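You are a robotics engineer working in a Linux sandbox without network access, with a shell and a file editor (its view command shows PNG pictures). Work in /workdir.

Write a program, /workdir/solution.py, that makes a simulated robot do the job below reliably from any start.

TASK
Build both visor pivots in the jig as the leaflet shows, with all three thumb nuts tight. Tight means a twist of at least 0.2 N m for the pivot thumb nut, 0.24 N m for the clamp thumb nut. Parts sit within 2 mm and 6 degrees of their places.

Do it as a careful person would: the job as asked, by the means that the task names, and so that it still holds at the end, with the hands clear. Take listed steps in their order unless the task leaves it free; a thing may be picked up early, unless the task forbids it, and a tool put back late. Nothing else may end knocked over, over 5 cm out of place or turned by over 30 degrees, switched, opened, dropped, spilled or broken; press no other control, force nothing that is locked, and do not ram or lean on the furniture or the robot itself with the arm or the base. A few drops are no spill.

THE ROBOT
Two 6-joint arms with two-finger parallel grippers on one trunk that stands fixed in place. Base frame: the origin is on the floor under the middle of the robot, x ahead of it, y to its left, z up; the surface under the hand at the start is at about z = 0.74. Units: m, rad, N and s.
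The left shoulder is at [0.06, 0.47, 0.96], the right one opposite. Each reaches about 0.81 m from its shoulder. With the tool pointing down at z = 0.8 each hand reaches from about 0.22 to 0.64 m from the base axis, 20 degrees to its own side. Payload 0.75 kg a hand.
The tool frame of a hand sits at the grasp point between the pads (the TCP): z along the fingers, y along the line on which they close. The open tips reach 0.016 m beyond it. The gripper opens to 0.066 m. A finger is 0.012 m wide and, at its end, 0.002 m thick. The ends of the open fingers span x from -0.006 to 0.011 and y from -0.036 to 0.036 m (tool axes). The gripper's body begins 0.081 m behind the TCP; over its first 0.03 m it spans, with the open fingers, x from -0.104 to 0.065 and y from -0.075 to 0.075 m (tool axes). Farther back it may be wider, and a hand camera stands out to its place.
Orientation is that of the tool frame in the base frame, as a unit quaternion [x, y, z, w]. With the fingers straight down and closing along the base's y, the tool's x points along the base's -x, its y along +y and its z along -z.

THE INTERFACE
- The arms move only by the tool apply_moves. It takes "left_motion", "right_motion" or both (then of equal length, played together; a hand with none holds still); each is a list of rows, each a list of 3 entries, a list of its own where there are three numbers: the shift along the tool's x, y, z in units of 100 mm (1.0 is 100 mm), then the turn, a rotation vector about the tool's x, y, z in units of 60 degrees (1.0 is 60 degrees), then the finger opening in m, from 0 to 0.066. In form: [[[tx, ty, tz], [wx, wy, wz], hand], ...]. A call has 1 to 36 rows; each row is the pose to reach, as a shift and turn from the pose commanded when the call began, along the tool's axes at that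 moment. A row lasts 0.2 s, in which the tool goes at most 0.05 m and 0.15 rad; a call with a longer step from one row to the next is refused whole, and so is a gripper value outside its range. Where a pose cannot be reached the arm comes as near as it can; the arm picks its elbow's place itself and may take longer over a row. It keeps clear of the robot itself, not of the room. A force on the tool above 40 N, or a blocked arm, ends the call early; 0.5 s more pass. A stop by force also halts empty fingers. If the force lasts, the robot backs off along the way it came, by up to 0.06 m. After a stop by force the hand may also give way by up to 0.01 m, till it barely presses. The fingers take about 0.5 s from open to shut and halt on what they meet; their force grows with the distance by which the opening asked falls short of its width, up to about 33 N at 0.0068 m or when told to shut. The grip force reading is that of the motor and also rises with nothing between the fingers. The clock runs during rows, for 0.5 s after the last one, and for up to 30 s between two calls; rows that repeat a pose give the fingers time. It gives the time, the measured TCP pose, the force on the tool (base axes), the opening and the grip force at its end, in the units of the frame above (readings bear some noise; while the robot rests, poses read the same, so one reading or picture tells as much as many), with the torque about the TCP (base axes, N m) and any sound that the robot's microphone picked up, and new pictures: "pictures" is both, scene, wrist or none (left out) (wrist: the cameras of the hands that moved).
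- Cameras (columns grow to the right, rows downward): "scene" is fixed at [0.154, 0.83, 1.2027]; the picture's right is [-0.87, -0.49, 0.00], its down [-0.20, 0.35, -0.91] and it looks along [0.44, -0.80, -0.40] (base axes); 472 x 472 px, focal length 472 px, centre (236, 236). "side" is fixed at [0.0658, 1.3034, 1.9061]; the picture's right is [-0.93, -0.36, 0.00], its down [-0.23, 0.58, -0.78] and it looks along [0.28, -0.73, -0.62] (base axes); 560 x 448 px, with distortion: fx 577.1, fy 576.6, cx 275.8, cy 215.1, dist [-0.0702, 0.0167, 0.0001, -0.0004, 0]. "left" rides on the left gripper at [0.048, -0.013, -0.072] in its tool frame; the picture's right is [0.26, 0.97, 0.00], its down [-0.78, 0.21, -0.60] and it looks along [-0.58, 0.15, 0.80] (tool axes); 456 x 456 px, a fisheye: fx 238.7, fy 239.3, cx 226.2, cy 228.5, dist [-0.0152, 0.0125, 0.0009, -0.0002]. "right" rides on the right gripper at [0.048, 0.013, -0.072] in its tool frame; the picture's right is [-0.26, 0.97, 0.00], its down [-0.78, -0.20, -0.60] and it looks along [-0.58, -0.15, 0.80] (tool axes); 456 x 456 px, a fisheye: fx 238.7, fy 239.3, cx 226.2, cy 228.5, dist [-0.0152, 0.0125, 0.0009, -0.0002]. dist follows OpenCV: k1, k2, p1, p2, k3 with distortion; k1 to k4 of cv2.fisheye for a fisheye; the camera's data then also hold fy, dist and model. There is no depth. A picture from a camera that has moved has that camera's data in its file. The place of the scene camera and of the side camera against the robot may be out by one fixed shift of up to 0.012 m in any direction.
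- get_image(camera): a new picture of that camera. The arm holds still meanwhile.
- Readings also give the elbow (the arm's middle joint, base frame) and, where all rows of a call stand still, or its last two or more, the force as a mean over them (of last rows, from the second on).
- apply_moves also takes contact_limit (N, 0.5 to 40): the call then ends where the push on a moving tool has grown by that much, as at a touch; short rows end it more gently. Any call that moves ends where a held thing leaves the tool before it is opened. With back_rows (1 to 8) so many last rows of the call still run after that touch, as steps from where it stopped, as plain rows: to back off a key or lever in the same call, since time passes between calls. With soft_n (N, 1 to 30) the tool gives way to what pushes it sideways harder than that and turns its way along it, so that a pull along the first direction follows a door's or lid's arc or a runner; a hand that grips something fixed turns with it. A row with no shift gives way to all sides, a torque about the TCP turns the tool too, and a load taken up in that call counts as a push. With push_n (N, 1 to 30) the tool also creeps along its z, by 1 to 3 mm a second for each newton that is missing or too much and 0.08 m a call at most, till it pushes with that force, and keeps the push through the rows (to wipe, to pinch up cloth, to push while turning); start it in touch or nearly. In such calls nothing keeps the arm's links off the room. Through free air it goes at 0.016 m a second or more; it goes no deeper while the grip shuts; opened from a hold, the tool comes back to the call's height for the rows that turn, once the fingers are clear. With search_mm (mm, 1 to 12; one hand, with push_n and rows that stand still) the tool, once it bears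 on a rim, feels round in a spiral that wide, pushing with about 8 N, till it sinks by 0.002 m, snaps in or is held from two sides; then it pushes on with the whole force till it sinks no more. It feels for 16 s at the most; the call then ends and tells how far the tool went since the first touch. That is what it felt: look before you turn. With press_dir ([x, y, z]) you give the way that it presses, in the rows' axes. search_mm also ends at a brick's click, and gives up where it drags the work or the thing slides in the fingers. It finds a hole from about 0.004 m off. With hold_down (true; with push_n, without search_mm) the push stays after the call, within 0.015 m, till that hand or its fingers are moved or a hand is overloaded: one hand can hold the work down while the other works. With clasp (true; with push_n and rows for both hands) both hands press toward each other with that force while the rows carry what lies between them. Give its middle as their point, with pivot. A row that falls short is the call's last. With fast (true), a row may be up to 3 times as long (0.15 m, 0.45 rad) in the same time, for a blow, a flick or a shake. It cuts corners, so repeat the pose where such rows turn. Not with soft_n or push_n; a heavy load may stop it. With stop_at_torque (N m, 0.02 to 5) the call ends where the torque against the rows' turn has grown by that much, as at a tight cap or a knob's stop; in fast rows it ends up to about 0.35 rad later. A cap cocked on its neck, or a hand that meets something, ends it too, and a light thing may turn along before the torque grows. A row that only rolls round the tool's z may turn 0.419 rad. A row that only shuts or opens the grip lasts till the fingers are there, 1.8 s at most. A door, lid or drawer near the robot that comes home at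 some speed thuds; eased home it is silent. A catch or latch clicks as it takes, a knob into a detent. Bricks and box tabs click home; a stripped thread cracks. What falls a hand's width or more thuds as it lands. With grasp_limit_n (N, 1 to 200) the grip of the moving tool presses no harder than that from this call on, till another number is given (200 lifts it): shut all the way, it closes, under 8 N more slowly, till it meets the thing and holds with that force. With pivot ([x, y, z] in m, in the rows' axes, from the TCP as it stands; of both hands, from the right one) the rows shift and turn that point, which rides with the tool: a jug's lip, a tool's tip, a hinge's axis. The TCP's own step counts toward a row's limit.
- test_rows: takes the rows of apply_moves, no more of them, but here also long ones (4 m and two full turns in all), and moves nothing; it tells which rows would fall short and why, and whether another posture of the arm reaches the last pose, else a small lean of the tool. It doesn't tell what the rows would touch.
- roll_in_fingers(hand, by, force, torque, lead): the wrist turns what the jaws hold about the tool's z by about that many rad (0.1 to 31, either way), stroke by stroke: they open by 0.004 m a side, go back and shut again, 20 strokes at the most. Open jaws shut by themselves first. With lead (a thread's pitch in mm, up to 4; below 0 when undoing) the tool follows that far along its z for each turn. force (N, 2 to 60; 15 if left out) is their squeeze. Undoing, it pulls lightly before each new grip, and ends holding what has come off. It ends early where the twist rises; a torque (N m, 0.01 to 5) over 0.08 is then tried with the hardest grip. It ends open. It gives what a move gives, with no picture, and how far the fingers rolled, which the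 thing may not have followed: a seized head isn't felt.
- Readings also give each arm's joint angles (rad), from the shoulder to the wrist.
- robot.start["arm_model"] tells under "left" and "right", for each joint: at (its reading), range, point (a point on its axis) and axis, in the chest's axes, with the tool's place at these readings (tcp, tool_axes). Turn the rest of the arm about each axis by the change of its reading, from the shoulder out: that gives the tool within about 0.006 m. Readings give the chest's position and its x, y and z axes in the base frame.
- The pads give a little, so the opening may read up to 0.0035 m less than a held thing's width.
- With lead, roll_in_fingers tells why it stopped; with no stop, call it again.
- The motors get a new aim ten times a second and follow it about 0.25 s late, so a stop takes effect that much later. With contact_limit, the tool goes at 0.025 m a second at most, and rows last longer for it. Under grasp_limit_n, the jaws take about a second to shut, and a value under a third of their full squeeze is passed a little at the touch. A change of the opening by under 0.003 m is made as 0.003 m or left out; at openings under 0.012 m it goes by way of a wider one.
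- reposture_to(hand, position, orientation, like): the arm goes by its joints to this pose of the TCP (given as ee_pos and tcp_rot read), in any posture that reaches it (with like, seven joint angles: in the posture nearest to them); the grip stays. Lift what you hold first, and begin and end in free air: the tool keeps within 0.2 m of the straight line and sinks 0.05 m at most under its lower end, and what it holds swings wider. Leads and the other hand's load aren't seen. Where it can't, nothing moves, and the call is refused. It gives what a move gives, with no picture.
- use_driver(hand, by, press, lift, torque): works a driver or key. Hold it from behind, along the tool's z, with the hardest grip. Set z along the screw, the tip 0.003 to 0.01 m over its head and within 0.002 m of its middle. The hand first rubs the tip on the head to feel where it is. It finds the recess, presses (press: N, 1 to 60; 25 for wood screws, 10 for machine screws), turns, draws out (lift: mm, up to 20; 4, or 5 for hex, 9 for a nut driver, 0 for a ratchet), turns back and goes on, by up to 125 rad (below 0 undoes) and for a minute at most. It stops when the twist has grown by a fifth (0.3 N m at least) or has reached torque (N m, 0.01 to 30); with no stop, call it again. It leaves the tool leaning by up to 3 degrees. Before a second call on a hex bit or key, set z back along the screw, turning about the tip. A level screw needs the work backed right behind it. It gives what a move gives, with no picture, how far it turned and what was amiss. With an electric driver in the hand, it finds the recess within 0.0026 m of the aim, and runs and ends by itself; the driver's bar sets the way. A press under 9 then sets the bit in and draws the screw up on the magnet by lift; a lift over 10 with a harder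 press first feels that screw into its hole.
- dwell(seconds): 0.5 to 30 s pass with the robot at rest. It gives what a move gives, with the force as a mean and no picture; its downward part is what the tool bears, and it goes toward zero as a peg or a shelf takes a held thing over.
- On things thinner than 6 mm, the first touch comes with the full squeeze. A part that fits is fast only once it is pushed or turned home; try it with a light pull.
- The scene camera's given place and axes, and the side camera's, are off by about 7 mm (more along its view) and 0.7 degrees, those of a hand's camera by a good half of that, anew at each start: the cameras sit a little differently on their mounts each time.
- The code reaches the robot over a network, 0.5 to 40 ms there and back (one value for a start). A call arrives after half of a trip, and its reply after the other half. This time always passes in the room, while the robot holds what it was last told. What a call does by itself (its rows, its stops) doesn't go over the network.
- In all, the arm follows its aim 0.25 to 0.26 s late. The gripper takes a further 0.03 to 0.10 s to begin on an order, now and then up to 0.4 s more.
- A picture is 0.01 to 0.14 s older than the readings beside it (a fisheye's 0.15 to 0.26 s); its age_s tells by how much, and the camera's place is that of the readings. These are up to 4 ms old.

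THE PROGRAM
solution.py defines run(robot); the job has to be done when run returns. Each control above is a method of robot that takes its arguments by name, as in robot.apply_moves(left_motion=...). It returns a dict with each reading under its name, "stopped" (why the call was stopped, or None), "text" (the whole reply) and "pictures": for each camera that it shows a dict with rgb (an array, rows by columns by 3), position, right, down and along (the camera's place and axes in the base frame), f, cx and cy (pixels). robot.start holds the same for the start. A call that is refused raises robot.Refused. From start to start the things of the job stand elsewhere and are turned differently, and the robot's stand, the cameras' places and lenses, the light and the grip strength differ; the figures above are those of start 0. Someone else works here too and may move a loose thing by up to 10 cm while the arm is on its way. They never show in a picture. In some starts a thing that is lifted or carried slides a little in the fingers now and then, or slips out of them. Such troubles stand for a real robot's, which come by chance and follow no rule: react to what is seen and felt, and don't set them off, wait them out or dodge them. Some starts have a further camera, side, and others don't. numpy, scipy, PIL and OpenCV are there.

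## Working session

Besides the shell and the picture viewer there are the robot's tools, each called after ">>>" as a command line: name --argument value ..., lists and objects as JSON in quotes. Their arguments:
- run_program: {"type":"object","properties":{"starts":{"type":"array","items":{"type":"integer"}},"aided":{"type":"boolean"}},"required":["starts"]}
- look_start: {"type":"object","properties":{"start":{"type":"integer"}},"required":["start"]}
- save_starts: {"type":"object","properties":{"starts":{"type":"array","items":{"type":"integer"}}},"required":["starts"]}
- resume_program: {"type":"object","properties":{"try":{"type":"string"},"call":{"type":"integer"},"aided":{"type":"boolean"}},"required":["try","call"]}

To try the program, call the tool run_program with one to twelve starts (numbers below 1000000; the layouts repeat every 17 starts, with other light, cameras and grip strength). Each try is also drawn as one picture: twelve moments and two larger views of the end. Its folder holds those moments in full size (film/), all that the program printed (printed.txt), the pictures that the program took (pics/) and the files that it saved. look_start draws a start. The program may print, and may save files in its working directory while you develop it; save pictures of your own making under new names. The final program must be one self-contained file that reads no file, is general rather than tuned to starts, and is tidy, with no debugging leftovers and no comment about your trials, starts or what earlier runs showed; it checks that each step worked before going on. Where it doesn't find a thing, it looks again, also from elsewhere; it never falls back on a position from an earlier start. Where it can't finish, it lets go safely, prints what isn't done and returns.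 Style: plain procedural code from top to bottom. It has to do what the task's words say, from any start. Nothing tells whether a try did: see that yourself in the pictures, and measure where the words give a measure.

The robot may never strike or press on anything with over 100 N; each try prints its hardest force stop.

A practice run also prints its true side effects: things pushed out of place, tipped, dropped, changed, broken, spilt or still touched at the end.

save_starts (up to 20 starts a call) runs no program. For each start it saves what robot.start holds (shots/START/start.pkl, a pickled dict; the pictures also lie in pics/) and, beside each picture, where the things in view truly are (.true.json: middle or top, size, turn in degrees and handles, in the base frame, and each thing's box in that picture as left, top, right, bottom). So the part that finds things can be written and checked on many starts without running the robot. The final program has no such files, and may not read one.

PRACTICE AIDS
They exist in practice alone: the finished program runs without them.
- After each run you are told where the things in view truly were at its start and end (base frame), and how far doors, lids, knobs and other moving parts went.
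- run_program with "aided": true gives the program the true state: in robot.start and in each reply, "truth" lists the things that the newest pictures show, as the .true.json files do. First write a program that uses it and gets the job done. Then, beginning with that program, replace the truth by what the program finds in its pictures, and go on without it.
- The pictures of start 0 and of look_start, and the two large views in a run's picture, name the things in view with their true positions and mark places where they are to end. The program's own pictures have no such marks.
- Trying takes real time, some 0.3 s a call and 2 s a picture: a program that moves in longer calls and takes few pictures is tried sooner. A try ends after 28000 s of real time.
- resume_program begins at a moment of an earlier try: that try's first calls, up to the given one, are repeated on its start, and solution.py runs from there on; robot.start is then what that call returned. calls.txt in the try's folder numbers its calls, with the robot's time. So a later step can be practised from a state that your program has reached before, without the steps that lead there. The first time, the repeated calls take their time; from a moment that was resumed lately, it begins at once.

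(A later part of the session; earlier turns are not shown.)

```bash
cd /workdir && cat src/a_head.py src/b_arm.py
```

```text
"""Builds two visor pivots in their jig. Lengths are in mm, angles in rad, poses are 4 x 4 matrices."""
from itertools import product

import cv2
import numpy as np
from scipy.spatial import ConvexHull
from scipy.spatial.transform import Rotation

HANDS = ('left', 'right')
TABLE = 740.0
state = {}
arms = {}


# ---------------------------------------------------------------- poses

def shift(x=0.0, y=0.0, z=0.0):
    T = np.eye(4)
    T[:3, 3] = x, y, z
    return T


def turn(x=0.0, y=0.0, z=0.0):
    T = np.eye(4)
    T[:3, :3] = cv2.Rodrigues(np.array([x, y, z], float))[0]
    return T


def step(d):
    """The pose made of the shift d[:3] and the rotation vector d[3:]."""
    return shift(*d[:3]) @ turn(*d[3:])


def unstep(T):
    return np.r_[T[:3, 3], Rotation.from_matrix(T[:3, :3]).as_rotvec()]


def inv(T):
    U = np.eye(4)
    U[:3, :3] = T[:3, :3].T
    U[:3, 3] = -T[:3, :3].T @ T[:3, 3]
    return U


def apply(T, points):
    return np.asarray(points, float) @ T[:3, :3].T + T[:3, 3]


def norm(v):
    return np.linalg.norm(v, axis=-1)


def unit(v):
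    return v / np.maximum(norm(v), 1e-9)[..., None]


def wrap(angle):
    return (angle + np.pi) % (2 * np.pi) - np.pi


def yaw_of(T):
    return np.arctan2(T[1, 0] - T[0, 1], T[0, 0] + T[1, 1])


def tilt_of(T):
    return np.arccos(np.clip(T[2, 2], -1, 1))


def flat(x, y, z, yaw=0.0):
    return shift(x, y, z) @ turn(z=yaw)


DOWN = turn(y=np.pi)


# ---------------------------------------------------------------- arms

JOINTS = [0, 1, 3, 4, 5, 6]
WRIST = 199.7          # from the wrist's centre to the TCP
REACH = 594.0          # from the shoulder to the wrist's centre
TIP = 15.8             # from the TCP to the fingertips
OPEN = 66.0
CLEAR = 865.0          # height of the TCP on the way from place to place
LOWEST = np.array([-1.9, -1.2, 0.5, -1.3, 0.2, -2.98])
HIGHEST = np.array([1.9, 1.2, 2.9, 1.3, 2.15, 2.98])


def set_up_arm(hand, start):
    model = start['arm_model'][hand]
    chest = np.array(start['chest position'])
    home = shift(*1000 * (model['tcp'] + chest))
    home[:3, :3] = Rotation.from_matrix(np.array(model['tool_axes']).T).as_matrix()
    points = 1000 * (np.array(model['point']) + chest)[JOINTS]
    arms[hand] = dict(
        home=home, at=np.array(model['at'])[JOINTS], points=points, shoulder=points[1],
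        axes=unit(np.array(model['axis'])[JOINTS]),
        sense=np.sign(model['axis'][0][2]),    # of the first and last joints: the arms are mirror images
        mount=inv(read_pose(hand, start)) @ picture_pose(start['pictures'][hand]),
        errors=np.zeros(12),       # of the six joints' readings, and of the camera's mount
        lag=np.array([[-2.5, 4, -0.5, -2, -4, -3], [2.8, 35, 11, 2, 4, 3]]) / 1000,
        command=None, opening=OPEN, holds=None)


def forward(hand, q, jacobian=False):
    arm = arms[hand]
    T, axes, points = np.eye(4), [], []
    for axis, point, angle in zip(arm['axes'], arm['points'], q - arm['at']):
        axes.append(T[:3, :3] @ axis)
        points.append(apply(T, point))
        joint = turn(*axis * angle)
        joint[:3, 3] = point - joint[:3, :3] @ point
        T = T @ joint
    T = T @ arm['home']
    if jacobian:
        return T, np.r_[np.cross(axes, T[:3, 3] - points).T, np.transpose(axes)]
    return T


def pose_gap(goal, T):
    return np.r_[goal[:3, 3] - T[:3, 3], cv2.Rodrigues(goal[:3, :3] @ T[:3, :3].T)[0].ravel()]


def inverse(hand, goal, q):
    scale = np.array([1, 1, 1, 300, 300, 300])
    for _ in range(25):
        T, J = forward(hand, q, True)
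        J = J * scale[:, None]
        d = np.linalg.solve(J.T @ J + 5 * np.eye(6), J.T @ (pose_gap(goal, T) * scale))
        q = q + d / max(1, abs(d).max() / 0.4)
        if abs(d).max() < 1e-5:
            break
    return q


def stretch(hand, T):
    return norm(apply(T, [0, 0, -WRIST]) - arms[hand]['shoulder'])


def posture(hand, goal):
    """The true joint angles for a pose of the tool, or None if it is out of reach."""
    if stretch(hand, goal) > REACH:
        return None
    out = apply(goal, [0, 0, -WRIST]) - arms[hand]['shoulder']
    swing = np.arctan2(out[1], out[0])
    swing, roll = arms[hand]['sense'] * np.array([swing, wrap(swing - yaw_of(goal @ DOWN))])
    q = inverse(hand, goal, np.array([swing, 0.5, 1.4, 0, 1.25, roll]))
    q[5] = wrap(q[5])
    read = q - arms[hand]['errors'][:6]
    if (read < LOWEST).any() or (read > HIGHEST).any() or norm(pose_gap(goal, forward(hand, q))) > 0.2:
        return None
    return q


def read_pose(hand, reply):
    T = shift(*1000 * np.array(reply[hand + '_ee_pos']))
    T[:3, :3] = Rotation.from_quat(reply[hand + '_tcp_rot']).as_matrix()
    return T


def read_joints(hand):
    """The joint angles that agree best with both the angles and the pose as they read."""
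    q = np.array(state['reply'][hand + '_joint angles'])[JOINTS]
    T, J = forward(hand, q, True)
    scale = np.array([1, 1, 1, 200, 200, 200]) / 200
    J = J * scale[:, None]
    gap = pose_gap(read_pose(hand, state['reply']), T) * scale
    return q + np.linalg.solve(J.T @ J + np.eye(6), J.T @ gap)


def tool(hand):
    """Where the tool truly is."""
    return forward(hand, read_joints(hand) + arms[hand]['errors'][:6])


def gap_of(hand):
    return 1000 * state['reply'][hand + '_opening']


def call(control, **arguments):
    state['reply'] = getattr(state['robot'], control)(**arguments)
    return state['reply']


def send(hand, rows, **options):
    """Plays rows, each a step from the pose now commanded, with the opening that the hand has been given."""
    motion = [[[float(v) for v in d[:3] / 100], [float(v) for v in d[3:] * 3 / np.pi],
               float(arms[hand]['opening']) / 1000] for d in rows]
    reply = call('apply_moves', **{hand + '_motion': motion}, **options)
    if reply['stopped'] or 'short by' in reply['text'] or 'push_n' in options:
        arms[hand]['command'] = None
    return reply


def regain_command(hand):
    """After a call that ends where it finds it, tells the arm anew to be where it is."""
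    q = read_joints(hand)
    q[1] -= 0.012
    q = np.clip(q, LOWEST - 0.05, HIGHEST + 0.05)
    T = forward(hand, q)
    call('reposture_to', hand=hand, position=(T[:3, 3] / 1000).tolist(),
         orientation=Rotation.from_matrix(T[:3, :3]).as_quat().tolist(), like=np.insert(q, 2, 0).tolist())
    arms[hand]['command'] = q


def play(hand, commands, **options):
    """Plays a row for each of these joint commands. Tells whether all were played."""
    arm = arms[hand]
    while commands:
        batch, commands = commands[:20], commands[20:]
        origin = inv(forward(hand, arm['command']))
        arm['command'] = batch[-1]
        send(hand, [unstep(origin @ forward(hand, q)) for q in batch], **({} if commands else options))
        if arm['command'] is None:
            return False
    return True


def bear(hand, goals, load, **options):
    """Leads the tool through nearby poses while it presses straight down as if it were to sink by load more.
    With no load (None) the joints are left in the middle of their friction."""
    arm, commands = arms[hand], []
    if arm['command'] is None:
        regain_command(hand)
    q, lag = read_joints(hand) + arm['errors'][:6], arm['lag'].mean(0)
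    if load is not None:
        give = forward(hand, q, True)[1][2] * [0, 1, 1, 0, 0, 0]
        lag = np.r_[lag[0], arm['lag'][0, 1], lag[2:]] + load * give / (give @ give)
    for goal in goals:
        q = inverse(hand, goal, q)
        commands.append(q - arm['errors'][:6] - lag)
    return play(hand, commands, **options)


def follow(hand, path, rest=0, **options):
    """Leads the joints through the readings in path, each commanded ahead by what its friction holds back."""
    arm = arms[hand]
    if arm['command'] is None:
        regain_command(hand)
    last, command, run, commands = read_joints(hand), arm['command'], np.zeros(6), []
    stuck = np.array([np.minimum(arm['lag'][0], last - command), np.maximum(arm['lag'][1], last - command)])
    before = last, command, arm['lag'].copy()  #D
    for q in path:
        moves = abs(q - last) > 0.0012
        run = np.where(moves, q - last + run * (run * (q - last) > 0), run)
        lag = np.where(abs(run) < 0.03, stuck, arm['lag'])
        aim = np.where(moves, q - np.where(run > 0, *lag), command)
        d = unstep(inv(forward(hand, command)) @ forward(hand, aim))
        count = int(max(norm(d[:3]) / 46, norm(d[3:]) / 0.142)) + 1
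        commands += [command + (aim - command) * k / count for k in range(1, count + 1)]
        last, command = np.where(moves, q, last), aim
    if not play(hand, commands + [command] * rest, **options):
        return False
    seen = read_joints(hand) - command
    MOVES.append((hand, before, np.array(path[-3:]), len(path), run, command, read_joints(hand)))  #D
    for side, sign in enumerate((1, -1)):
        change = np.clip(seen - arm['lag'][side], -0.012, 0.012) * [0.2, 0.6, 0.15, 0.15, 0.1, 0.2]
        arm['lag'][side] += change * (run * sign > 0.02)
    return True


def move(hand, *goals, pace=42.0, rest=0, **options):
    """Takes the tool along straight lines through true poses."""
    offsets = arms[hand]['errors'][:6]
    q0, path = read_joints(hand) + offsets, []
    for goal in goals:
        q1 = posture(hand, goal)
        if q1 is None:
            raise Trouble('the %s hand cannot reach %s' % (hand, goal[:3, 3].round()))
        start = forward(hand, q0)
        count = int(max(norm(goal[:3, 3] - start[:3, 3]) / pace, norm(unstep(inv(start) @ goal)[3:]) / 0.13)) + 1
        for k in np.arange(1, count + 1) / count:
            q = q0 + (q1 - q0) * k
            T = forward(hand, q)
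            T[:3, 3] = start[:3, 3] + (goal[:3, 3] - start[:3, 3]) * k
            path.append((inverse(hand, T, q) if stretch(hand, T) < REACH + 3 else q) - offsets)
        q0 = q1
    return follow(hand, path, rest, **options)


def within_reach(hand, T, limit=REACH - 8):
    """T, leant outward about its TCP as far as the arm's length asks."""
    out = unit((T[:3, 3] - arms[hand]['shoulder']) * [1, 1, 0])
    for lean in np.arange(0, 1.0, 0.02):
        leant = shift(*T[:3, 3]) @ turn(out[1] * lean, -out[0] * lean) @ shift(*-T[:3, 3]) @ T
        if stretch(hand, leant) < limit:
            break
    return leant


def raised(hand, T, height):
    """The pose straight above T at this height, drawn in toward the shoulder if the arm is too short for it."""
    T = shift(z=max(0.0, height - T[2, 3])) @ T
    inward = unit((arms[hand]['shoulder'] - T[:3, 3]) * [1, 1, 0])
    while stretch(hand, T) > REACH - 1:
        T = shift(*inward) @ T
    return T


def travel(hand, goal, **options):
    """Goes to a pose over the top of everything on the table."""
    here = tool(hand)
    way = [raised(hand, T, CLEAR) for T in (here, goal) if T[2, 3] < CLEAR - 12]
    if norm(here[:2, 3] - goal[:2, 3]) < 25 and min(here[2, 3], goal[2, 3]) > CLEAR - 45:
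        way = []
    return move(hand, *[T for T in way if posture(hand, T) is not None], goal, **options)


def set_fingers(hand, opening, rest=1, **options):
    arms[hand]['opening'] = opening
    send(hand, [np.zeros(6)] * (1 + rest), **options)


def park(hand):
    side = np.sign(arms[hand]['shoulder'][1])
    goal = flat(330, 420 * side, 900) @ DOWN
    if norm(tool(hand)[:3, 3] - goal[:3, 3]) > 30:
        travel(hand, goal)


class Trouble(Exception):
    """A step cannot be done."""
```

```bash
cd /workdir && cat src/c_cam.py
```

```text
# ---------------------------------------------------------------- shapes

def circle(x, y, radius, count=20):
    angles = (np.arange(count) + 0.5) * 2 * np.pi / count
    return np.c_[np.cos(angles), np.sin(angles)] * radius / np.cos(np.pi / count) + [x, y]


def box(x0, x1, y0, y1):
    return np.array([[x1, y1], [x0, y1], [x0, y0], [x1, y0]], float)


def rounded(corners, radius):
    corners, points = np.array(corners, float), []
    for before, corner, after in zip(np.roll(corners, 1, 0), corners, np.roll(corners, -1, 0)):
        a, b = unit(corner - before), unit(after - corner)
        bend = np.arccos(a @ b)
        centre = corner - a * radius * np.tan(bend / 2) + radius * np.array([-a[1], a[0]])
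        angles = np.arctan2(-a[0], a[1]) + bend * np.linspace(0, 1, 5)
        points += list(centre + radius * np.c_[np.cos(angles), np.sin(angles)])
    return np.array(points)


def solid(corners):
    """A convex body as its planes: rows (n, d) with n.p + d <= 0 inside."""
    return np.unique(ConvexHull(corners).equations.round(5), axis=0)


def depth_in(planes, points):
    """How far points lie inside a convex body (below zero: outside)."""
    return -(points @ planes[:, :3].T + planes[:, 3]).max(-1)


def blocked(planes, points, eye):
    """Which of the sight lines from points to the eye pass through a convex body."""
    room = -(points @ planes[:, :3].T + planes[:, 3] + 0.15)
    rate = (eye - points) @ planes[:, :3].T
    t = room / np.where(abs(rate) < 1e-9, 1e-9, rate)
    return np.where(rate < 0, t, 0).max(1).clip(0) < np.where(rate >= 0, t, 1).min(1).clip(None, 1)


def shape(prisms, holes=(), spacing=1.5, tint=(0, 0, 0), **facts):
    """A thing made of upright convex prisms (outline, bottom, top, weight of its edges) with holes (x, y, radius).

    Each point on its edges is a row: place, tangent, the normals of its two faces, weight, whether it shows only
    on the outline, and the colour by which the thing stands out."""
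    corners = [np.r_[np.c_[o, np.full(len(o), z0)], np.c_[o, np.full(len(o), z1)]] for o, z0, z1, _ in prisms]
    solids, up, rows = [solid(c) for c in corners], np.array([0, 0, 1.0]), []
    for outline, z0, z1, weight in prisms:
        ring = np.c_[outline, np.zeros(len(outline))]
        sides = np.roll(ring, -1, 0) - ring
        outward = np.cross(unit(sides), up)
        for j, (corner, side) in enumerate(zip(ring, sides)):
            count = max(1, round(norm(side) / spacing))
            for k in (np.arange(count) + 0.5) / count:
                rows.append(np.r_[corner + side * k + up * z1, unit(side), outward[j], up, weight, 0])
                rows.append(np.r_[corner + side * k + up * z0, unit(side), outward[j], -up, weight / 2, 0])
            for z in np.arange(z0 + 1, z1, spacing):
                rows.append(np.r_[corner + up * z, up, outward[j], outward[j - 1], weight,
                                  outward[j] @ outward[j - 1] > 0.75])
    rows = np.array([row for row in rows if row[12] > 0])
    for planes in solids:
        for sign in (0.3, -0.3):
            rows = rows[depth_in(planes, rows[:, :3] + sign * unit(rows[:, 6:9] - rows[:, 9:12])) < 0.15]
    for x, y, radius in holes:
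        for rim in circle(0, 0, 1, 14):
            rim = unit(np.r_[rim, 0])
            for z, face in ((prisms[0][2], up), (prisms[0][1], -up)):
                rows = np.r_[rows, [np.r_[[x, y, z] + rim * radius, np.cross(rim, up), face, face, 1.5, 0]]]
    corners = np.concatenate(corners)
    return dict(facts, solids=solids, edges=np.c_[rows, np.tile(tint, (len(rows), 1))], corners=corners,
                hull=solid(corners),
                height=prisms[0][2], middle=(corners.min(0) + corners.max(0)) / 2 * [1, 1, 0] + up * prisms[0][2] / 2,
                size=norm(np.ptp(corners[:, :2], axis=0)) / 2 / (1.414 if facts.get('round') else 1))


def joined(things):
    """One rigid shape made of several (kind, pose)."""
    edges, solids = [], []
    for kind, T in things:
        rows = SHAPES[kind]['edges'].copy()
        rows[:, :12] = (rows[:, :12].reshape(-1, 3) @ T[:3, :3].T).reshape(-1, 12)
        rows[:, :3] += T[:3, 3]
        edges.append(rows)
        solids += [planes @ inv(T) for planes in SHAPES[kind]['solids']]
    return dict(edges=np.concatenate(edges), solids=solids)


def post(x, y, radius, z0, z1, weight=1.0):
    return circle(x, y, radius, 12), z0, z1, weight


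DECK = 19.0            # height of the jig's top
DOWELS = (37, -21, 2.8), (98, 2, 2.3)
BODY = rounded([(60, 25), (-24, 28), (-24, -28), (60, -25)], 8)
SHAPES = dict(
    jig=shape([(box(-130, 130, -49.7, 49.7), 3, DECK, 1), post(0, 0, 3.8, DECK, 42.6, 0.7)]
              + [post(x * side, y * side, radius, DECK, DECK + 6, 0.6) for x, y, radius in DOWELS for side in (1, -1)],
              spacing=3),
    plate=shape([(BODY, 0, 7.5, 1), (rounded(box(-44, -18, -10, 10), 3), 0, 7.5, 1), post(0, 0, 6, 7.5, 16.6, 0),
                 post(0, 0, 3, 16.6, 36.3, 0.6), post(-17, 21, 3.4, 7.5, 17.3, 0.3), post(56, 0, 3.4, 7.5, 17.3, 0.3),
                 post(56, 0, 2, 17.3, 23.3, 0.3), post(30, -16, 2.95, 7.5, 15.1, 0.3),
                 post(50, -16, 1.9, 7.5, 15.1, 0.3), post(32, 2, 1.9, 7.5, 15.1, 0.3),
                 post(47, 16, 2.4, 7.5, 15.1, 0.3), (box(23, 34.5, 23.5, 25.6), 7.5, 11.5, 0)],
                spacing=2, tint=(-1, -1, -1)),
    clamp=shape([(circle(0, 0, 15.4, 48), 0, 16, 1)], [(0, 0, 4.5)], tint=(1, 1, -2), round=True),
    pawl=shape([(np.array([(6.7, 5.9), (-20.4, 5.9), (-33.3, 2), (-33.3, -2), (-20.4, -5.9), (6.7, -5.9)]), 0, 9, 1)],
               [(0, 0, 2.86)], spacing=1.2, tint=(2, 0, -2)),
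    buffer=shape([(circle(0, 0, 6.25, 28), 0, 8.5, 1)], [(0, 0, 2.4)], tint=(-2, 0, 2), round=True),
    catch=shape([(box(-8, 48, -6, 6), 0, 9, 1), (box(36, 48, -6, 6), 9, 15.5, 1)], [(0, 0, 3.2), (20, 0, 2.3)],
                tint=(2, -1, -1)),
    wheel=shape([(circle(0, 0, 17.8, 54), 0, 8.7, 1)], [(0, 0, 6.35)], round=True),
    cover=shape([(BODY, 0, 7.5, 1)], [(0, 0, 3.5), (56, 0, 2.35)], spacing=2, tint=(-2, 1, 1)),
    nut=shape([(circle(0, 0, 12.2, 44), 0, 11, 1)], [(0, 0, 3.4)], round=True),
    board=shape([(box(-125, 125, -120, 120), 0, 8, 1)], spacing=5))

# One finger, on the side of +y with its pad at y = 0: the blade and its root.
FINGER = [np.array([(x, y, z) for z, xs, ys in levels for x in xs for y in ys]) for levels in (
    [(TIP, (-0.7, 9), (0, 2.5)), (-38, (-20, 20), (5, 26))],
    [(-36, (-19, 20), (4, 28)), (-50, (-24, 29), (5, 42)), (-75, (-45, 20), (5, 60))])]


def fingertips():
    """The edges of the wide open fingers that stand out against the table."""
    rows, toward = [], np.array([0.5, 0, -0.87])
    for side in (1, -1):
        for a, b, out, count in (((9, 2.5, TIP), (14.3, 13.2, -10), (0.2, 0.2, 0.1), 20),
                                 ((9, 0, TIP), (-0.7, 0, TIP), (0, -0.2, 0), 12),
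                                 ((-0.7, 0, TIP), (-9.8, 2.5, -10), (0, -0.2, 0), 20)):
            a, b = (np.add(end, [0, OPEN / 2, 0]) * [1, side, 1] for end in (a, b))
            out = np.multiply(out, [1, side, 1])
            rows += [np.r_[a + (b - a) * k, unit(b - a), out + toward, out - toward, 1, 0, -1, -1, -1]
                     for k in np.linspace(0.15, 0.9, count)]
    return dict(edges=np.array(rows), solids=[])


SHAPES['fingers'] = fingertips()


# ---------------------------------------------------------------- cameras

def picture_pose(picture):
    T = shift(*1000 * np.array(picture['position']))
    T[:3, :3] = Rotation.from_matrix(np.transpose([picture['right'], picture['down'], picture['along']])).as_matrix()
    return T


def take_view(hand):
    """The picture of this hand in the last reply, with all that is needed to place it."""
    picture = state['reply']['pictures'][hand]
    lens = picture['f'], picture.get('fy', picture['f']), picture['cx'], picture['cy'], np.array(picture['dist'])
    return dict(hand=hand, rgb=np.array(picture['rgb']), lens=lens, q=read_joints(hand), gap=gap_of(hand))


def look_from(hand, goal):
    if not travel(hand, goal, rest=1, pictures='wrist'):
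        set_fingers(hand, arms[hand]['opening'], pictures='wrist')
    return take_view(hand)


def mount(hand, errors=None):
    errors = arms[hand]['errors'] if errors is None else errors
    return shift(*errors[6:9]) @ arms[hand]['mount'] @ turn(*errors[9:])


def view_tool(view):
    """Where the tool was. A view without joint angles is taken in the tool's own frame."""
    return np.eye(4) if view['q'] is None else forward(view['hand'], view['q'] + arms[view['hand']]['errors'][:6])


def camera(view):
    return view_tool(view) @ mount(view['hand'])


def project(view, points):
    """Pixels of points that are given in the camera's frame."""
    fx, fy, cx, cy, k = view['lens']
    r = np.maximum(np.hypot(points[..., 0], points[..., 1]), 1e-9)
    angle = np.arctan2(r, points[..., 2])
    scale = angle * np.polyval([k[3], k[2], k[1], k[0], 1], np.minimum(angle, 1.4) ** 2) / r
    return np.stack([fx * points[..., 0] * scale + cx, fy * points[..., 1] * scale + cy], -1)


def rays(view, pixels):
    """Directions, in the camera's frame, in which pixels look."""
    fx, fy, cx, cy, k = view['lens']
    xy = (np.asarray(pixels, float) - [cx, cy]) / [fx, fy]
    bent = angle = np.maximum(norm(xy), 1e-9)
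    for _ in range(4):
        angle = bent / np.polyval([k[3], k[2], k[1], k[0], 1], angle ** 2)
    return np.concatenate([xy * (np.sin(angle) / bent)[..., None], np.cos(angle)[..., None]], -1)


def on_level(view, pixels, z):
    """Where pixels see the level z."""
    C = camera(view)
    directions = rays(view, pixels) @ C[:3, :3].T
    return C[:3, 3] + directions * ((z - C[2, 3]) / np.minimum(directions[..., 2:], -0.02))


def prepare(view):
    """Adds to a view which of its pixels see past the hand, and the strength and direction of its edges."""
    if 'free' in view:
        return view
    rows, columns = view['rgb'].shape[:2]
    pixels = np.stack(np.meshgrid(np.arange(0.5, columns, 2), np.arange(0.5, rows, 2)), -1)
    M = mount(view['hand'])
    far = apply(M, 200 * rays(view, pixels.reshape(-1, 2)))
    hidden = (far[:, 2] < M[2, 3] + 35) | (norm(pixels - view['lens'][2:4]).ravel() > 250)
    for side in (1, -1):
        for piece in FINGER:
            hidden |= blocked(solid((piece + [0, view['gap'] / 2, 0]) * [1, side, 1]), far, M[:3, 3])
    hidden = np.pad(hidden.reshape(pixels.shape[:2])[1:-1, 1:-1], 1, constant_values=True).astype(np.uint8)
    hidden = cv2.resize(hidden, (columns, rows), interpolation=cv2.INTER_NEAREST)
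    view['free'] = cv2.dilate(hidden, cv2.getStructuringElement(cv2.MORPH_ELLIPSE, (7, 7))) == 0
    view['sharp'] = cv2.GaussianBlur(view['rgb'].astype(np.float32), (0, 0), 0.6)
    view['grain'] = edge_grain(view['sharp']) * view['free'][..., None]
    return view


def edge_grain(image):
    """For each pixel, (cos, sin) of twice the direction across its edge, as long as the edge is clear (0 to 1)."""
    image = cv2.GaussianBlur(image, (0, 0), 0.7)
    level = cv2.GaussianBlur(image.mean(2), (0, 0), 3)[..., None] + 25
    gx, gy = (cv2.Sobel(image, -1, *d) / 8 / level for d in ((1, 0), (0, 1)))
    grain = np.dstack([(gx * gx - gy * gy).sum(2), (2 * gx * gy).sum(2)])
    return grain / (norm(grain)[..., None] + 0.04 ** 2)


def sample(image, pixels, how=cv2.INTER_LINEAR):
    pixels = pixels.astype(np.float32)
    return cv2.remap(image, pixels[..., 0], pixels[..., 1], how)


def is_free(view, pixels):
    rows, columns = view['free'].shape
    return view['free'][pixels[..., 1].clip(0, rows - 1).astype(int), pixels[..., 0].clip(0, columns - 1).astype(int)]


# ---------------------------------------------------------------- fitting shapes to pictures

def visible_edges(kind, T, view, others=(), C=None):
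    """The rows of a shape's edges that a view shows, with a last column: +1 or -1 on its outline, else 0."""
    C = camera(view) if C is None else C
    eye, rows = apply(inv(T), C[:3, 3]), SHAPES[kind]['edges']
    first, second = (((eye - rows[:, :3]) * rows[:, k:k + 3]).sum(1) > 0 for k in (6, 9))
    outline = (first != second) * np.sign((np.cross(rows[:, 3:6], rows[:, :3] - eye)
                                           * (rows[:, 6:9] + rows[:, 9:12])).sum(1))
    rows = np.c_[rows, outline][np.where(rows[:, 13] > 0, first != second, first | second)]
    for other, U in [(kind, T)] * (len(SHAPES[kind]['solids']) > 1) + list(others):
        points, eye = apply(inv(U) @ T, rows[:, :3]), apply(inv(U), C[:3, 3])
        rows = rows[~np.any([blocked(planes, points, eye) for planes in SHAPES[other]['solids']], 0)]
    return rows


def in_picture(rows, view, U):
    """Pixels of edge points and the directions across their edges; U is the shape's pose to the camera."""
    pixels = project(view, apply(U, rows[:, :3]))
    along = unit(project(view, apply(U, rows[:, :3] + 0.1 * rows[:, 3:6])) - pixels)
    return pixels, np.c_[along[:, 1], -along[:, 0]]


def slide(kind, poses, view, radius, others=(), blur=1.0, level=True):
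    """Slides each pose over the picture to where its edges match best: at its own height if level, else by turning
    it about the camera. Gives (score, pose), the best first."""
    grain = cv2.GaussianBlur(prepare(view)['grain'], (0, 0), blur)
    line = np.arange(-radius, radius + 0.1, max(1.0, blur))
    offsets = np.stack(np.meshgrid(line, line), -1).reshape(-1, 2)
    C, found = camera(view), []
    for T in poses:
        rows = visible_edges(kind, T, view, others, C)
        if len(rows) < 8:
            continue
        pixels, n = in_picture(rows, view, inv(C) @ T)
        wanted = np.c_[n[:, 0] ** 2 - n[:, 1] ** 2, 2 * n[:, 0] * n[:, 1]] * rows[:, 12:13]
        scores = np.einsum('pok,pk->o', sample(grain, pixels[:, None] + offsets), wanted) / rows[:, 12].sum()
        middle = np.median(pixels, 0).clip(0, view['free'].shape[::-1])
        a, b = rays(view, [middle, middle + offsets[scores.argmax()]])
        if level:
            a, b = np.array([a, b]) @ C[:3, :3].T
            drop = apply(T, rows[:, :3])[:, 2].mean() - C[2, 3]
            found.append((scores.max(), shift(*(b / b[2] - a / a[2]) * drop) @ T))
        else:
            found.append((scores.max(), C @ turn(*np.cross(a, b)) @ inv(C) @ T))
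    return sorted(found, key=lambda pair: -pair[0])


def find_edges(rows, view, U, reach):
    """For each edge point: its direction across, the pixel of the edge found within reach, and how clear that is."""
    pixels, n = in_picture(rows, view, U)
    line = np.arange(-reach - 1, reach + 1.01, 0.25)
    across = pixels[:, None] + line[:, None] * n[:, None]
    colours = sum(sample(view['sharp'], across + k * n[:, None, ::-1] * [1, -1], cv2.INTER_CUBIC) for k in (-0.6, 0.6))
    rise = (colours[:, 4:] - colours[:, :-4]) / (colours.mean((1, 2), keepdims=True) + 50)
    strength = norm(rise) * np.where((rise * rows[:, None, 14:17]).sum(2) * rows[:, 17:] > 0, 0.35, 1)
    line, middle = line[3:-3], strength[:, 1:-1]
    merit = np.sqrt(middle) * (middle >= strength[:, 2:]) * (middle >= strength[:, :-2])
    merit = merit * np.exp(-0.5 * (line / reach) ** 2)
    best, each = merit.argmax(1), np.arange(len(rows))
    a, b, c = (strength[each, best + k] for k in range(3))
    found = pixels + n * (line[best] + 0.25 * (0.5 * (a - c) / np.minimum(a - 2 * b + c, -1e-9)).clip(-1, 1))[:, None]
    free = is_free(view, pixels)
    return n, found, (merit.max(1) > 0) * free * b * b / (b * b + 0.045 ** 2), free


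def fit(kind, T, views, spread, others=(), prior=None, reaches=(3, 2, 2, 1.5)):
    """Fits a shape's pose to the edges in views. spread: how far the pose may lie from prior, along its own axes.
    Each view after the first may be shifted a little against it.

    Gives the pose, a score from 0 to 1, the share of its edges in sight, and the information on the pose."""
    prior = T if prior is None else prior
    cameras = [camera(prepare(view)) for view in views]
    shifts = np.zeros((len(views), 3))
    firmness = np.diag(1 / np.square(np.r_[spread, [0.001] * 3, [0.8] * (3 * len(views) - 3)]))
    for reach in reaches:
        matches = []
        for k, (view, C) in enumerate(zip(views, cameras)):
            rows = visible_edges(kind, T, view, others, C)
            if len(rows):
                matches.append((k, view, rows) + find_edges(rows, view, inv(C) @ T @ shift(*shifts[k]), reach))
        for _ in range(3):
            information, pull, sums = 0 * firmness, np.zeros(len(firmness)), np.full(3, 1e-6)
            for k, view, rows, n, found, clear, free in matches:
                U = inv(cameras[k]) @ T @ shift(*shifts[k])
                pixels = project(view, apply(U, rows[:, :3]))
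                miss = ((found - pixels) * n).sum(1)
                G = 100 * ((project(view, apply(U, rows[:, :3] + 0.01 * np.eye(3)[:, None])) - pixels) * n).sum(2).T
                J = np.c_[G, np.cross(rows[:, :3], G), np.kron(np.eye(len(views))[k], G)]
                weight = rows[:, 12] * clear / (1 + (miss / (0.35 * reach)) ** 2) ** 2
                information += J.T @ (J * weight[:, None])
                pull += J.T @ (weight * miss)
                sums += rows[:, 12] @ np.c_[clear * np.exp(-miss ** 2), free, np.ones(len(rows))]
            d = np.linalg.solve(information + firmness, pull - firmness @ np.r_[unstep(inv(prior) @ T), shifts.ravel()])
            T, shifts = T @ step(d[:6]), shifts + d[6:].reshape(-1, 3)
    return dict(pose=T, score=sums[0] / max(sums[1], 15), seen=sums[1] / sums[2], information=information[:6, :6])
```

```bash
cd /workdir && cat src/d_find.py src/e_part.py src/dev.py
```

```text
# ---------------------------------------------------------------- the table from above

BOARDS_APART = 610.0


def from_above(view, xs, ys, z):
    """A view redrawn on the level z (rows along x, columns along y), and how well each cell is seen (0 to 1)."""
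    C = camera(prepare(view))
    points = np.stack(list(np.meshgrid(xs, ys, indexing='ij')) + [np.full((len(xs), len(ys)), z)], -1)
    pixels = project(view, apply(inv(C), points))
    steep = (C[2, 3] - z) / norm(points - C[:3, 3])
    seen = cv2.erode(is_free(view, pixels).astype(np.uint8), np.ones((5, 5))) * ((steep - 0.45) / 0.35).clip(0, 1)
    return sample(view['sharp'], pixels), seen.astype(np.float32)


def outline_match(kind, grain, cell, yaw=0.0):
    """How well the edges of a shape's top match a grain image from above, for each place of its origin."""
    rows = SHAPES[kind]['edges']
    rows = rows[(rows[:, 11] > 0.5) & (abs(rows[:, 2] - SHAPES[kind]['height']) < 0.1)]
    places, along = (apply(turn(z=yaw), rows[:, k:k + 3]) for k in (0, 3))
    half = int(abs(places[:, :2]).max() / cell) + 2
    kernel = np.zeros((2 * half + 1, 2 * half + 1, 2), np.float32)
    wanted = np.c_[along[:, 0] ** 2 - along[:, 1] ** 2, -2 * along[:, 0] * along[:, 1]]
    np.add.at(kernel, tuple(np.round(places[:, :2] / cell + half).astype(int).T), wanted * rows[:, 12:13])
    return sum(cv2.filter2D(grain[..., k], -1, kernel[..., k], borderType=cv2.BORDER_CONSTANT)
               for k in (0, 1)) / rows[:, 12].sum()


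def find_fixtures(views):
    """Rough poses of the jig and of the two boards to either side of it."""
    xs, ys, cell = np.arange(200, 740, 2.5), np.arange(-560, 700, 2.5), 2.5
    grain, weight = 0, 0.3
    for view in views:
        image, seen = from_above(view, xs, ys, TABLE + 10)
        grain, weight = grain + edge_grain(image) * seen[..., None], weight + seen[..., None]
    grain = cv2.GaussianBlur((grain / weight).astype(np.float32), (0, 0), 1.5)

    def best(kind, yaws, image, allowed):
        scores = np.array([outline_match(kind, image, cell, yaw) for yaw in np.radians(yaws)]) * allowed
        k, i, j = np.unravel_index(scores.argmax(), scores.shape)
        return flat(xs[i], ys[j], TABLE, np.radians(yaws[k]))

    def near(values, middle, half):
        return abs(values - middle) < half

    slants = np.arange(-21, 22, 3)
    middle = best('board', slants, grain, near(xs, 450, 130)[:, None] & (ys > 170))[1, 3] - BOARDS_APART / 2
    across = grain[:, near(ys, middle, 160), 0]
    state['front'] = xs[(np.percentile(-across, 30, axis=1) * (xs < 340)).argmax()]
    inner = grain * near(xs, state['front'] + 185, 170)[:, None, None]
    things = {hand: best('board', slants, inner, near(xs, state['front'] + 175, 65)[:, None]
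                         & near(ys, middle + side * BOARDS_APART / 2, 45)) for hand, side in zip(HANDS, (1, -1))}
    things['jig'] = best('jig', np.arange(0, 180, 3), grain,
                         near(xs, state['front'] + 230, 140)[:, None] & near(ys, middle, 150))
    return things


# ---------------------------------------------------------------- calibration

def find_mount(hand, views):
    """Sets the camera's place on the hand by the fingertips, which stand still in all its views."""
    mean = np.mean([view['rgb'] for view in views], 0).astype(np.float32)
    view = dict(views[0], q=None, sharp=mean, grain=edge_grain(mean), free=np.ones(mean.shape[:2], bool))
    line = range(-16, 17, 4)
    starts = slide('fingers', [shift(x, y, z) for x in line for y in line for z in line], view, 6, blur=2, level=False)[:12]
    result = max((fit('fingers', start, [view], [8, 8, 8, 0.004, 0.004, 0.004], prior=np.eye(4), reaches=(5, 3, 2, 2))
                  for _, start in starts), key=lambda r: r['score'])
    note('mount', hand, unstep(result['pose']) * [1, 1, 1, 1e3, 1e3, 1e3], round(result['score'], 2))  #D
    if result['score'] < 0.6:
        raise Trouble('the %s camera does not show the fingertips' % hand)
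    arms[hand]['mount'] = inv(result['pose']) @ arms[hand]['mount']


def sighting(name, view, result):
    """A fitted pose as a measurement between camera and thing, weighted with the arm's own scatter."""
    U = inv(result['pose']) @ camera(view)
    carry = np.block([[U[:3, :3], np.cross(U[:3, 3], U[:3, :3].T).T], [np.zeros((3, 3)), U[:3, :3]]])
    scatter = carry @ np.diag([0.35] * 3 + [0.0015] * 3) ** 2 @ carry.T
    firmness = result['information'] @ np.linalg.inv(np.eye(6) + scatter @ result['information'])
    values, vectors = np.linalg.eigh((firmness + firmness.T) / 2)
    return dict(name=name, hand=view['hand'], q=view['q'], U=U, weight=(vectors * np.sqrt(values.clip(0))).T)


def adjust(sightings, things):
    """Finds the errors of both arms, and the poses of things that lie flat, that explain all sightings."""
    names = list(things)
    usual = np.tile([0.04] * 6 + [0.5] * 3 + [0.005] * 3, 2)

    def placed(x):
        return {name: things[name] @ flat(d[0], d[1], 0, d[2]) for name, d in zip(names, x[24:].reshape(-1, 3))}

    def misses(x, poses, s):
        errors = x[12 * HANDS.index(s['hand']):][:12]
        C = forward(s['hand'], s['q'] + errors[:6]) @ mount(s['hand'], errors)
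        return s['weight'] @ pose_gap(s['U'] @ inv(C) @ poses[s['name']], np.eye(4))

    x = np.r_[arms['left']['errors'], arms['right']['errors'], np.zeros(3 * len(names))]
    scale = np.r_[usual, [50, 50, 0.2] * len(names)]
    for tolerance in (30, 8, 4, 3):
        trials = [x + 1e-4 * d for d in np.diag(scale)]
        poses, moved = placed(x), [placed(t) for t in trials]
        H, g = np.eye(len(x)), x / scale
        for s in sightings:
            used = np.r_[12 * HANDS.index(s['hand']) + np.arange(12), 24 + 3 * names.index(s['name']) + np.arange(3)]
            r = misses(x, poses, s)
            J = np.transpose([misses(trials[k], moved[k], s) - r for k in used]) / 1e-4
            s['miss'] = norm(r)
            trust = 1 / (1 + (s['miss'] / tolerance) ** 2)
            H[np.ix_(used, used)] += trust * J.T @ J
            g[used] += trust * J.T @ r
        x = x - scale * np.linalg.solve(H, g)
    arms['left']['errors'], arms['right']['errors'] = x[:12], x[12:24]
    things.update(placed(x))


def sight(name, kind, T, view, radius):
    """Looks for a large thing in one view, up to radius pixels from where it is expected."""
    rows = visible_edges(kind, T, prepare(view))
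    if is_free(view, in_picture(rows, view, inv(camera(view)) @ T)[0]).mean() < 0.45 \
            or norm(camera(view)[:3, 3] - T[:3, 3]) > 340:
        return []
    starts = [T]
    if radius:
        starts = [T @ turn(z=a) for a in np.array([-1, 0, 1]) * radius / 600]
        T = slide(kind, starts, view, radius, blur=1 + radius / 18, level=False)[0][1]
        starts = [T @ shift(x, 0, z) for x in (-radius / 3, 0, radius / 3) for z in (-radius / 4, 0, radius / 4)]
        starts = [pose for _, pose in slide(kind, starts, view, 6, blur=2, level=False)[:4]]
    results = [fit(kind, start, [view], [12, 12, 12, 0.05, 0.05, 0.05], reaches=(5, 3, 2, 1.5)[0 if radius else 1:])
               for start in starts]
    result = max(results, key=lambda r: r['score'])
    return [dict(sighting(name, view, result), score=result['score'])] if result['score'] > 0.3 else []


def calibrate(views, things):
    """Learns the arms' and cameras' errors from views of the jig and the boards, and corrects their poses."""
    for radius in (36, 10, 0):
        sightings = [s for view in views for name, T in things.items()
                     for s in sight(name, 'jig' if name == 'jig' else 'board', T, view, radius)]
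        adjust(sightings, things)
    note('calibration', len(sightings), np.array([s['miss'] for s in sightings]))  #D
    for hand in HANDS:  #D
        note(hand, arms[hand]['errors'] * np.repeat([1e3, 1e3, 1, 1e3], 3))  #D
    return sightings


# ---------------------------------------------------------------- loose parts

def middle_of(part):
    return apply(part['pose'], SHAPES[part['kind']]['middle'])


def lowest(kind, T):
    return apply(T, SHAPES[kind]['corners'])[:, 2].min()


def level_at(point):
    on_board = any((abs(apply(inv(state['things'][hand]), point)[:2]) < (125, 120)).all() for hand in HANDS)
    return TABLE + 8 * on_board


def viewpoint(hand, point, distance, bearing, slant):
    """A pose from which the camera sees a point past the fingertips, looking by slant toward the bearing."""
    out = point - arms[hand]['shoulder']
    for lean in np.arange(0, 1.1, 0.06):
        for spin in (np.pi / 2, -np.pi / 2, np.pi) if point[0] > state['front'] + 270 else (0, np.pi / 2):
            T = shift(*point) @ turn(z=np.arctan2(out[1], out[0])) @ turn(y=-lean) \
                @ turn(slant * np.sin(bearing), -slant * np.cos(bearing)) @ turn(z=spin) @ DOWN \
                @ turn(y=0.2) @ shift(-36, 0, -distance)
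            if stretch(hand, T) < REACH - 6 and T[2, 3] > TABLE + 68 and posture(hand, T) is not None:
                return T
    raise Trouble('the %s hand cannot look at %s' % (hand, point.round()))


def attitudes(kind, any_way):
    """The ways in which a part may be turned: flat, or else also leaning on an edge, on its side or upside down."""
    yaws = [0] if SHAPES[kind].get('round') else np.radians(np.arange(0, 360, 10))
    if not any_way:
        return [turn(z=yaw) for yaw in yaws]
    if SHAPES[kind].get('round'):
        leans = [turn(z=a) @ turn(x=b) for a in np.radians(np.arange(0, 360, 30)) for b in (0.25, 0.5, 0.75)]
        return leans + [turn(z=a) @ turn(x=np.pi / 2) for a in np.radians(np.arange(0, 180, 15))]
    leans = [turn(y=0.3), turn(y=-0.3)]
    if SHAPES[kind]['size'] < 35:
        leans += [turn(x=a) for a in (0.6, -0.6, np.pi / 2)] + [turn(y=0.6), turn(y=-0.6)]
    else:
        leans += [turn(x=0.35), turn(x=-0.35)]
    if kind == 'catch':
        leans += [turn(x=-np.pi / 2), turn(x=np.pi) @ turn(y=-0.18)]
    return [turn(z=yaw) @ lean for yaw in yaws for lean in leans]


def guesses(kind, point, turns, views, radius):
    """The few poses near a point that match two views best."""
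    middle, found = SHAPES[kind]['middle'], []
    eyes = [camera(view)[:3, 3] for view in views]
    starts = [shift(*point[:2], level_at(point) - lowest(kind, R @ shift(*-middle))) @ R @ shift(*-middle)
              for R in turns]
    for first, T in slide(kind, starts, views[0], radius, blur=1 + radius / 25)[:10]:
        for size in (1, 0.5) if SHAPES[kind]['size'] > 25 else ():
            nudges = np.r_[np.zeros((1, 3)), np.eye(3), -np.eye(3)] * [0.16, 0.12, 0.06] * size
            first, T = slide(kind, [T @ shift(*middle) @ turn(*d) @ shift(*-middle) for d in nudges], views[0], 4,
                             blur=1 + size)[0]
        second, U = slide(kind, [T], views[1], 18, blur=1.5)[0]
        a, b = (unit(apply(pose, middle) - eye) for pose, eye in zip((T, U), eyes))
        along = np.linalg.lstsq(np.transpose([a, -b]), eyes[1] - eyes[0], rcond=None)[0]
        miss = norm(eyes[0] + a * along[0] - eyes[1] - b * along[1])
        found.append((first + second / (1 + (miss / 4) ** 2),
                      shift(*eyes[0] + a * along[0] - apply(T, middle)) @ T))
    return [T for _, T in sorted(found, key=lambda pair: -pair[0])[:5]]


def measure(kind, point, views, radius):
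    """The pose of a part near a point, and whether it lies flat."""
    spread = [6, 6, 6, 0.3, 0.3, 0.001 if SHAPES[kind].get('round') else 0.3]
    results = []
    for any_way in (False, True):
        results += [fit(kind, T, views, spread, reaches=(4, 3, 2, 2, 1.5))
                    for T in guesses(kind, point, attitudes(kind, any_way), views, radius)]
        best = max(results, key=lambda r: r['score'])
        best['flat'] = tilt_of(best['pose']) < 0.04 + 1 / SHAPES[kind]['size']
        if best['flat'] and best['score'] > 0.68:
            break
    T, middle = best['pose'], SHAPES[kind]['middle']
    best['raw'] = T  #D
    if best['flat']:
        T = flat(*apply(T, middle), yaw_of(T)) @ shift(*-middle)
    level = TABLE + 8 * (lowest(kind, T) > TABLE + 4.5)
    return dict(best, pose=shift(z=level - lowest(kind, T)) @ T)


def examine(part):
    """Takes a close look at a loose part from two sides. Tells whether it is there."""
    point = middle_of(part)
    hand = min(HANDS, key=lambda h: norm(point - arms[h]['shoulder']))
    use(hand)
    arms[hand]['opening'] = OPEN
    views = [look_from(hand, viewpoint(hand, point, 70, bearing, 0.3)) for bearing in (1.3, -1.3)]
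    result = measure(part['kind'], point, views, 30)
    for view in views:  #D
        keep('examine', view, kind=part['kind'], pose=result['pose'], point=point)  #D
    note('examine', part['kind'], show(result['pose']), show(result['raw'])[[2, 4]], result['flat'], round(result['score'], 2))  #D
    if result['score'] < 0.45:
        return False
    part.update(pose=result['pose'], flat=result['flat'])
    return True


import pickle, time, traceback
LOG = []; TRUTH = {}; MOVES = []; SNAPS = {}
DBG = open('dbg.txt', 'w')
np.set_printoptions(suppress=True, precision=1, linewidth=220)
def note(*a):
    print('[%d %.0fs]' % (state.get('calls', 0), state['reply']['time']), *a, file=DBG, flush=True)
_call = call
def call(control, **arguments):
    state['calls'] = state.get('calls', 0) + 1
    r = _call(control, **arguments)
    extra = [l for l in r['text'].split('\n') if not l.startswith(('left_', 'right_', 'time', 'chest', 'left joints', 'right joints', 'stops so far'))]
    if extra or r['stopped']: note('  >', control, extra)
    for t in r.get('truth') or []: TRUTH[t['name'], round(t['centre'][1], 2)] = t
    return r
def keep(tag, view, **more):
    v = {k: view[k] for k in ('hand', 'q', 'gap', 'lens')}
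    v['png'] = cv2.imencode('.png', view['rgb'])[1]
    LOG.append(dict(tag=tag, view=v, call=state['calls'], truth=state['reply'].get('truth'), **more))
_run = run
def run(robot):
    try:
        _run(robot)
    except Exception:
        traceback.print_exc(file=DBG); traceback.print_exc(limit=-2)
    s = dict(robot.start); s['pictures'] = {k: v for k, v in s['pictures'].items() if k in HANDS}
    pickle.dump(dict(start=s, log=LOG, moves=MOVES, snaps=SNAPS, arms=arms, state={k: v for k, v in state.items() if k not in ('robot', 'reply', 'views')}), open('log.pkl', 'wb'))
    DBG.flush()
NAMES={'back plate':'plate','ratchet wheel':'wheel','pawl':'pawl','buffer':'buffer','release catch':'catch','pivot cover':'cover','pivot thumb nut':'nut','clamp thumb nut':'clamp'}
OFF=dict(plate=8,cover=18,pawl=-13.3,catch=20)
def show(T): return np.r_[T[:3,3],np.degrees(yaw_of(T)),np.degrees(tilt_of(T))]
def true_pose(t): return flat(t['centre'][0]*1e3,t['centre'][1]*1e3,t['foot_top_z'][0]*1e3,np.radians(t['yaw']))@shift(-OFF.get(NAMES.get(t['name']),0))
def true_parts():
    J=[true_pose(t) for t in TRUTH.values() if t['name']=='pivot jig'][0];d=state['things']['jig'][:3,3]-J[:3,3];out=[]
    for t in list(TRUTH.values())[::-1]:
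        if t['name'] in NAMES and not any(p['kind']==NAMES[t['name']] and norm(p['pose'][:3,3]-true_pose(t)[:3,3])<110 for p in out):
            out.append(dict(kind=NAMES[t['name']],pose=shift(*d)@true_pose(t),flat=True))
    return out
def report(kind,side):
    L=state['reply'].get('truth') or [];J=[t for t in L if t['name']=='pivot jig']
    if not J: return
    J=true_pose(J[0])
    if abs(wrap(yaw_of(J)-yaw_of(state['things']['jig'])))>1.5: J=J@turn(z=np.pi)
    c=[(unstep(inv(J@place_of(kind,side))@true_pose(t))*[1,1,1,57.3,57.3,57.3],t['tilt']) for t in L if NAMES.get(t['name'])==kind]
    if c: note('TRUE',kind,side,*min(c,key=lambda d:norm(d[0][:3])))
def snap(label):
    SNAPS[state['calls']] = pickle.dumps((arms, {k: v for k, v in state.items() if k not in ('robot', 'reply', 'views')})); note('=====', label)
```

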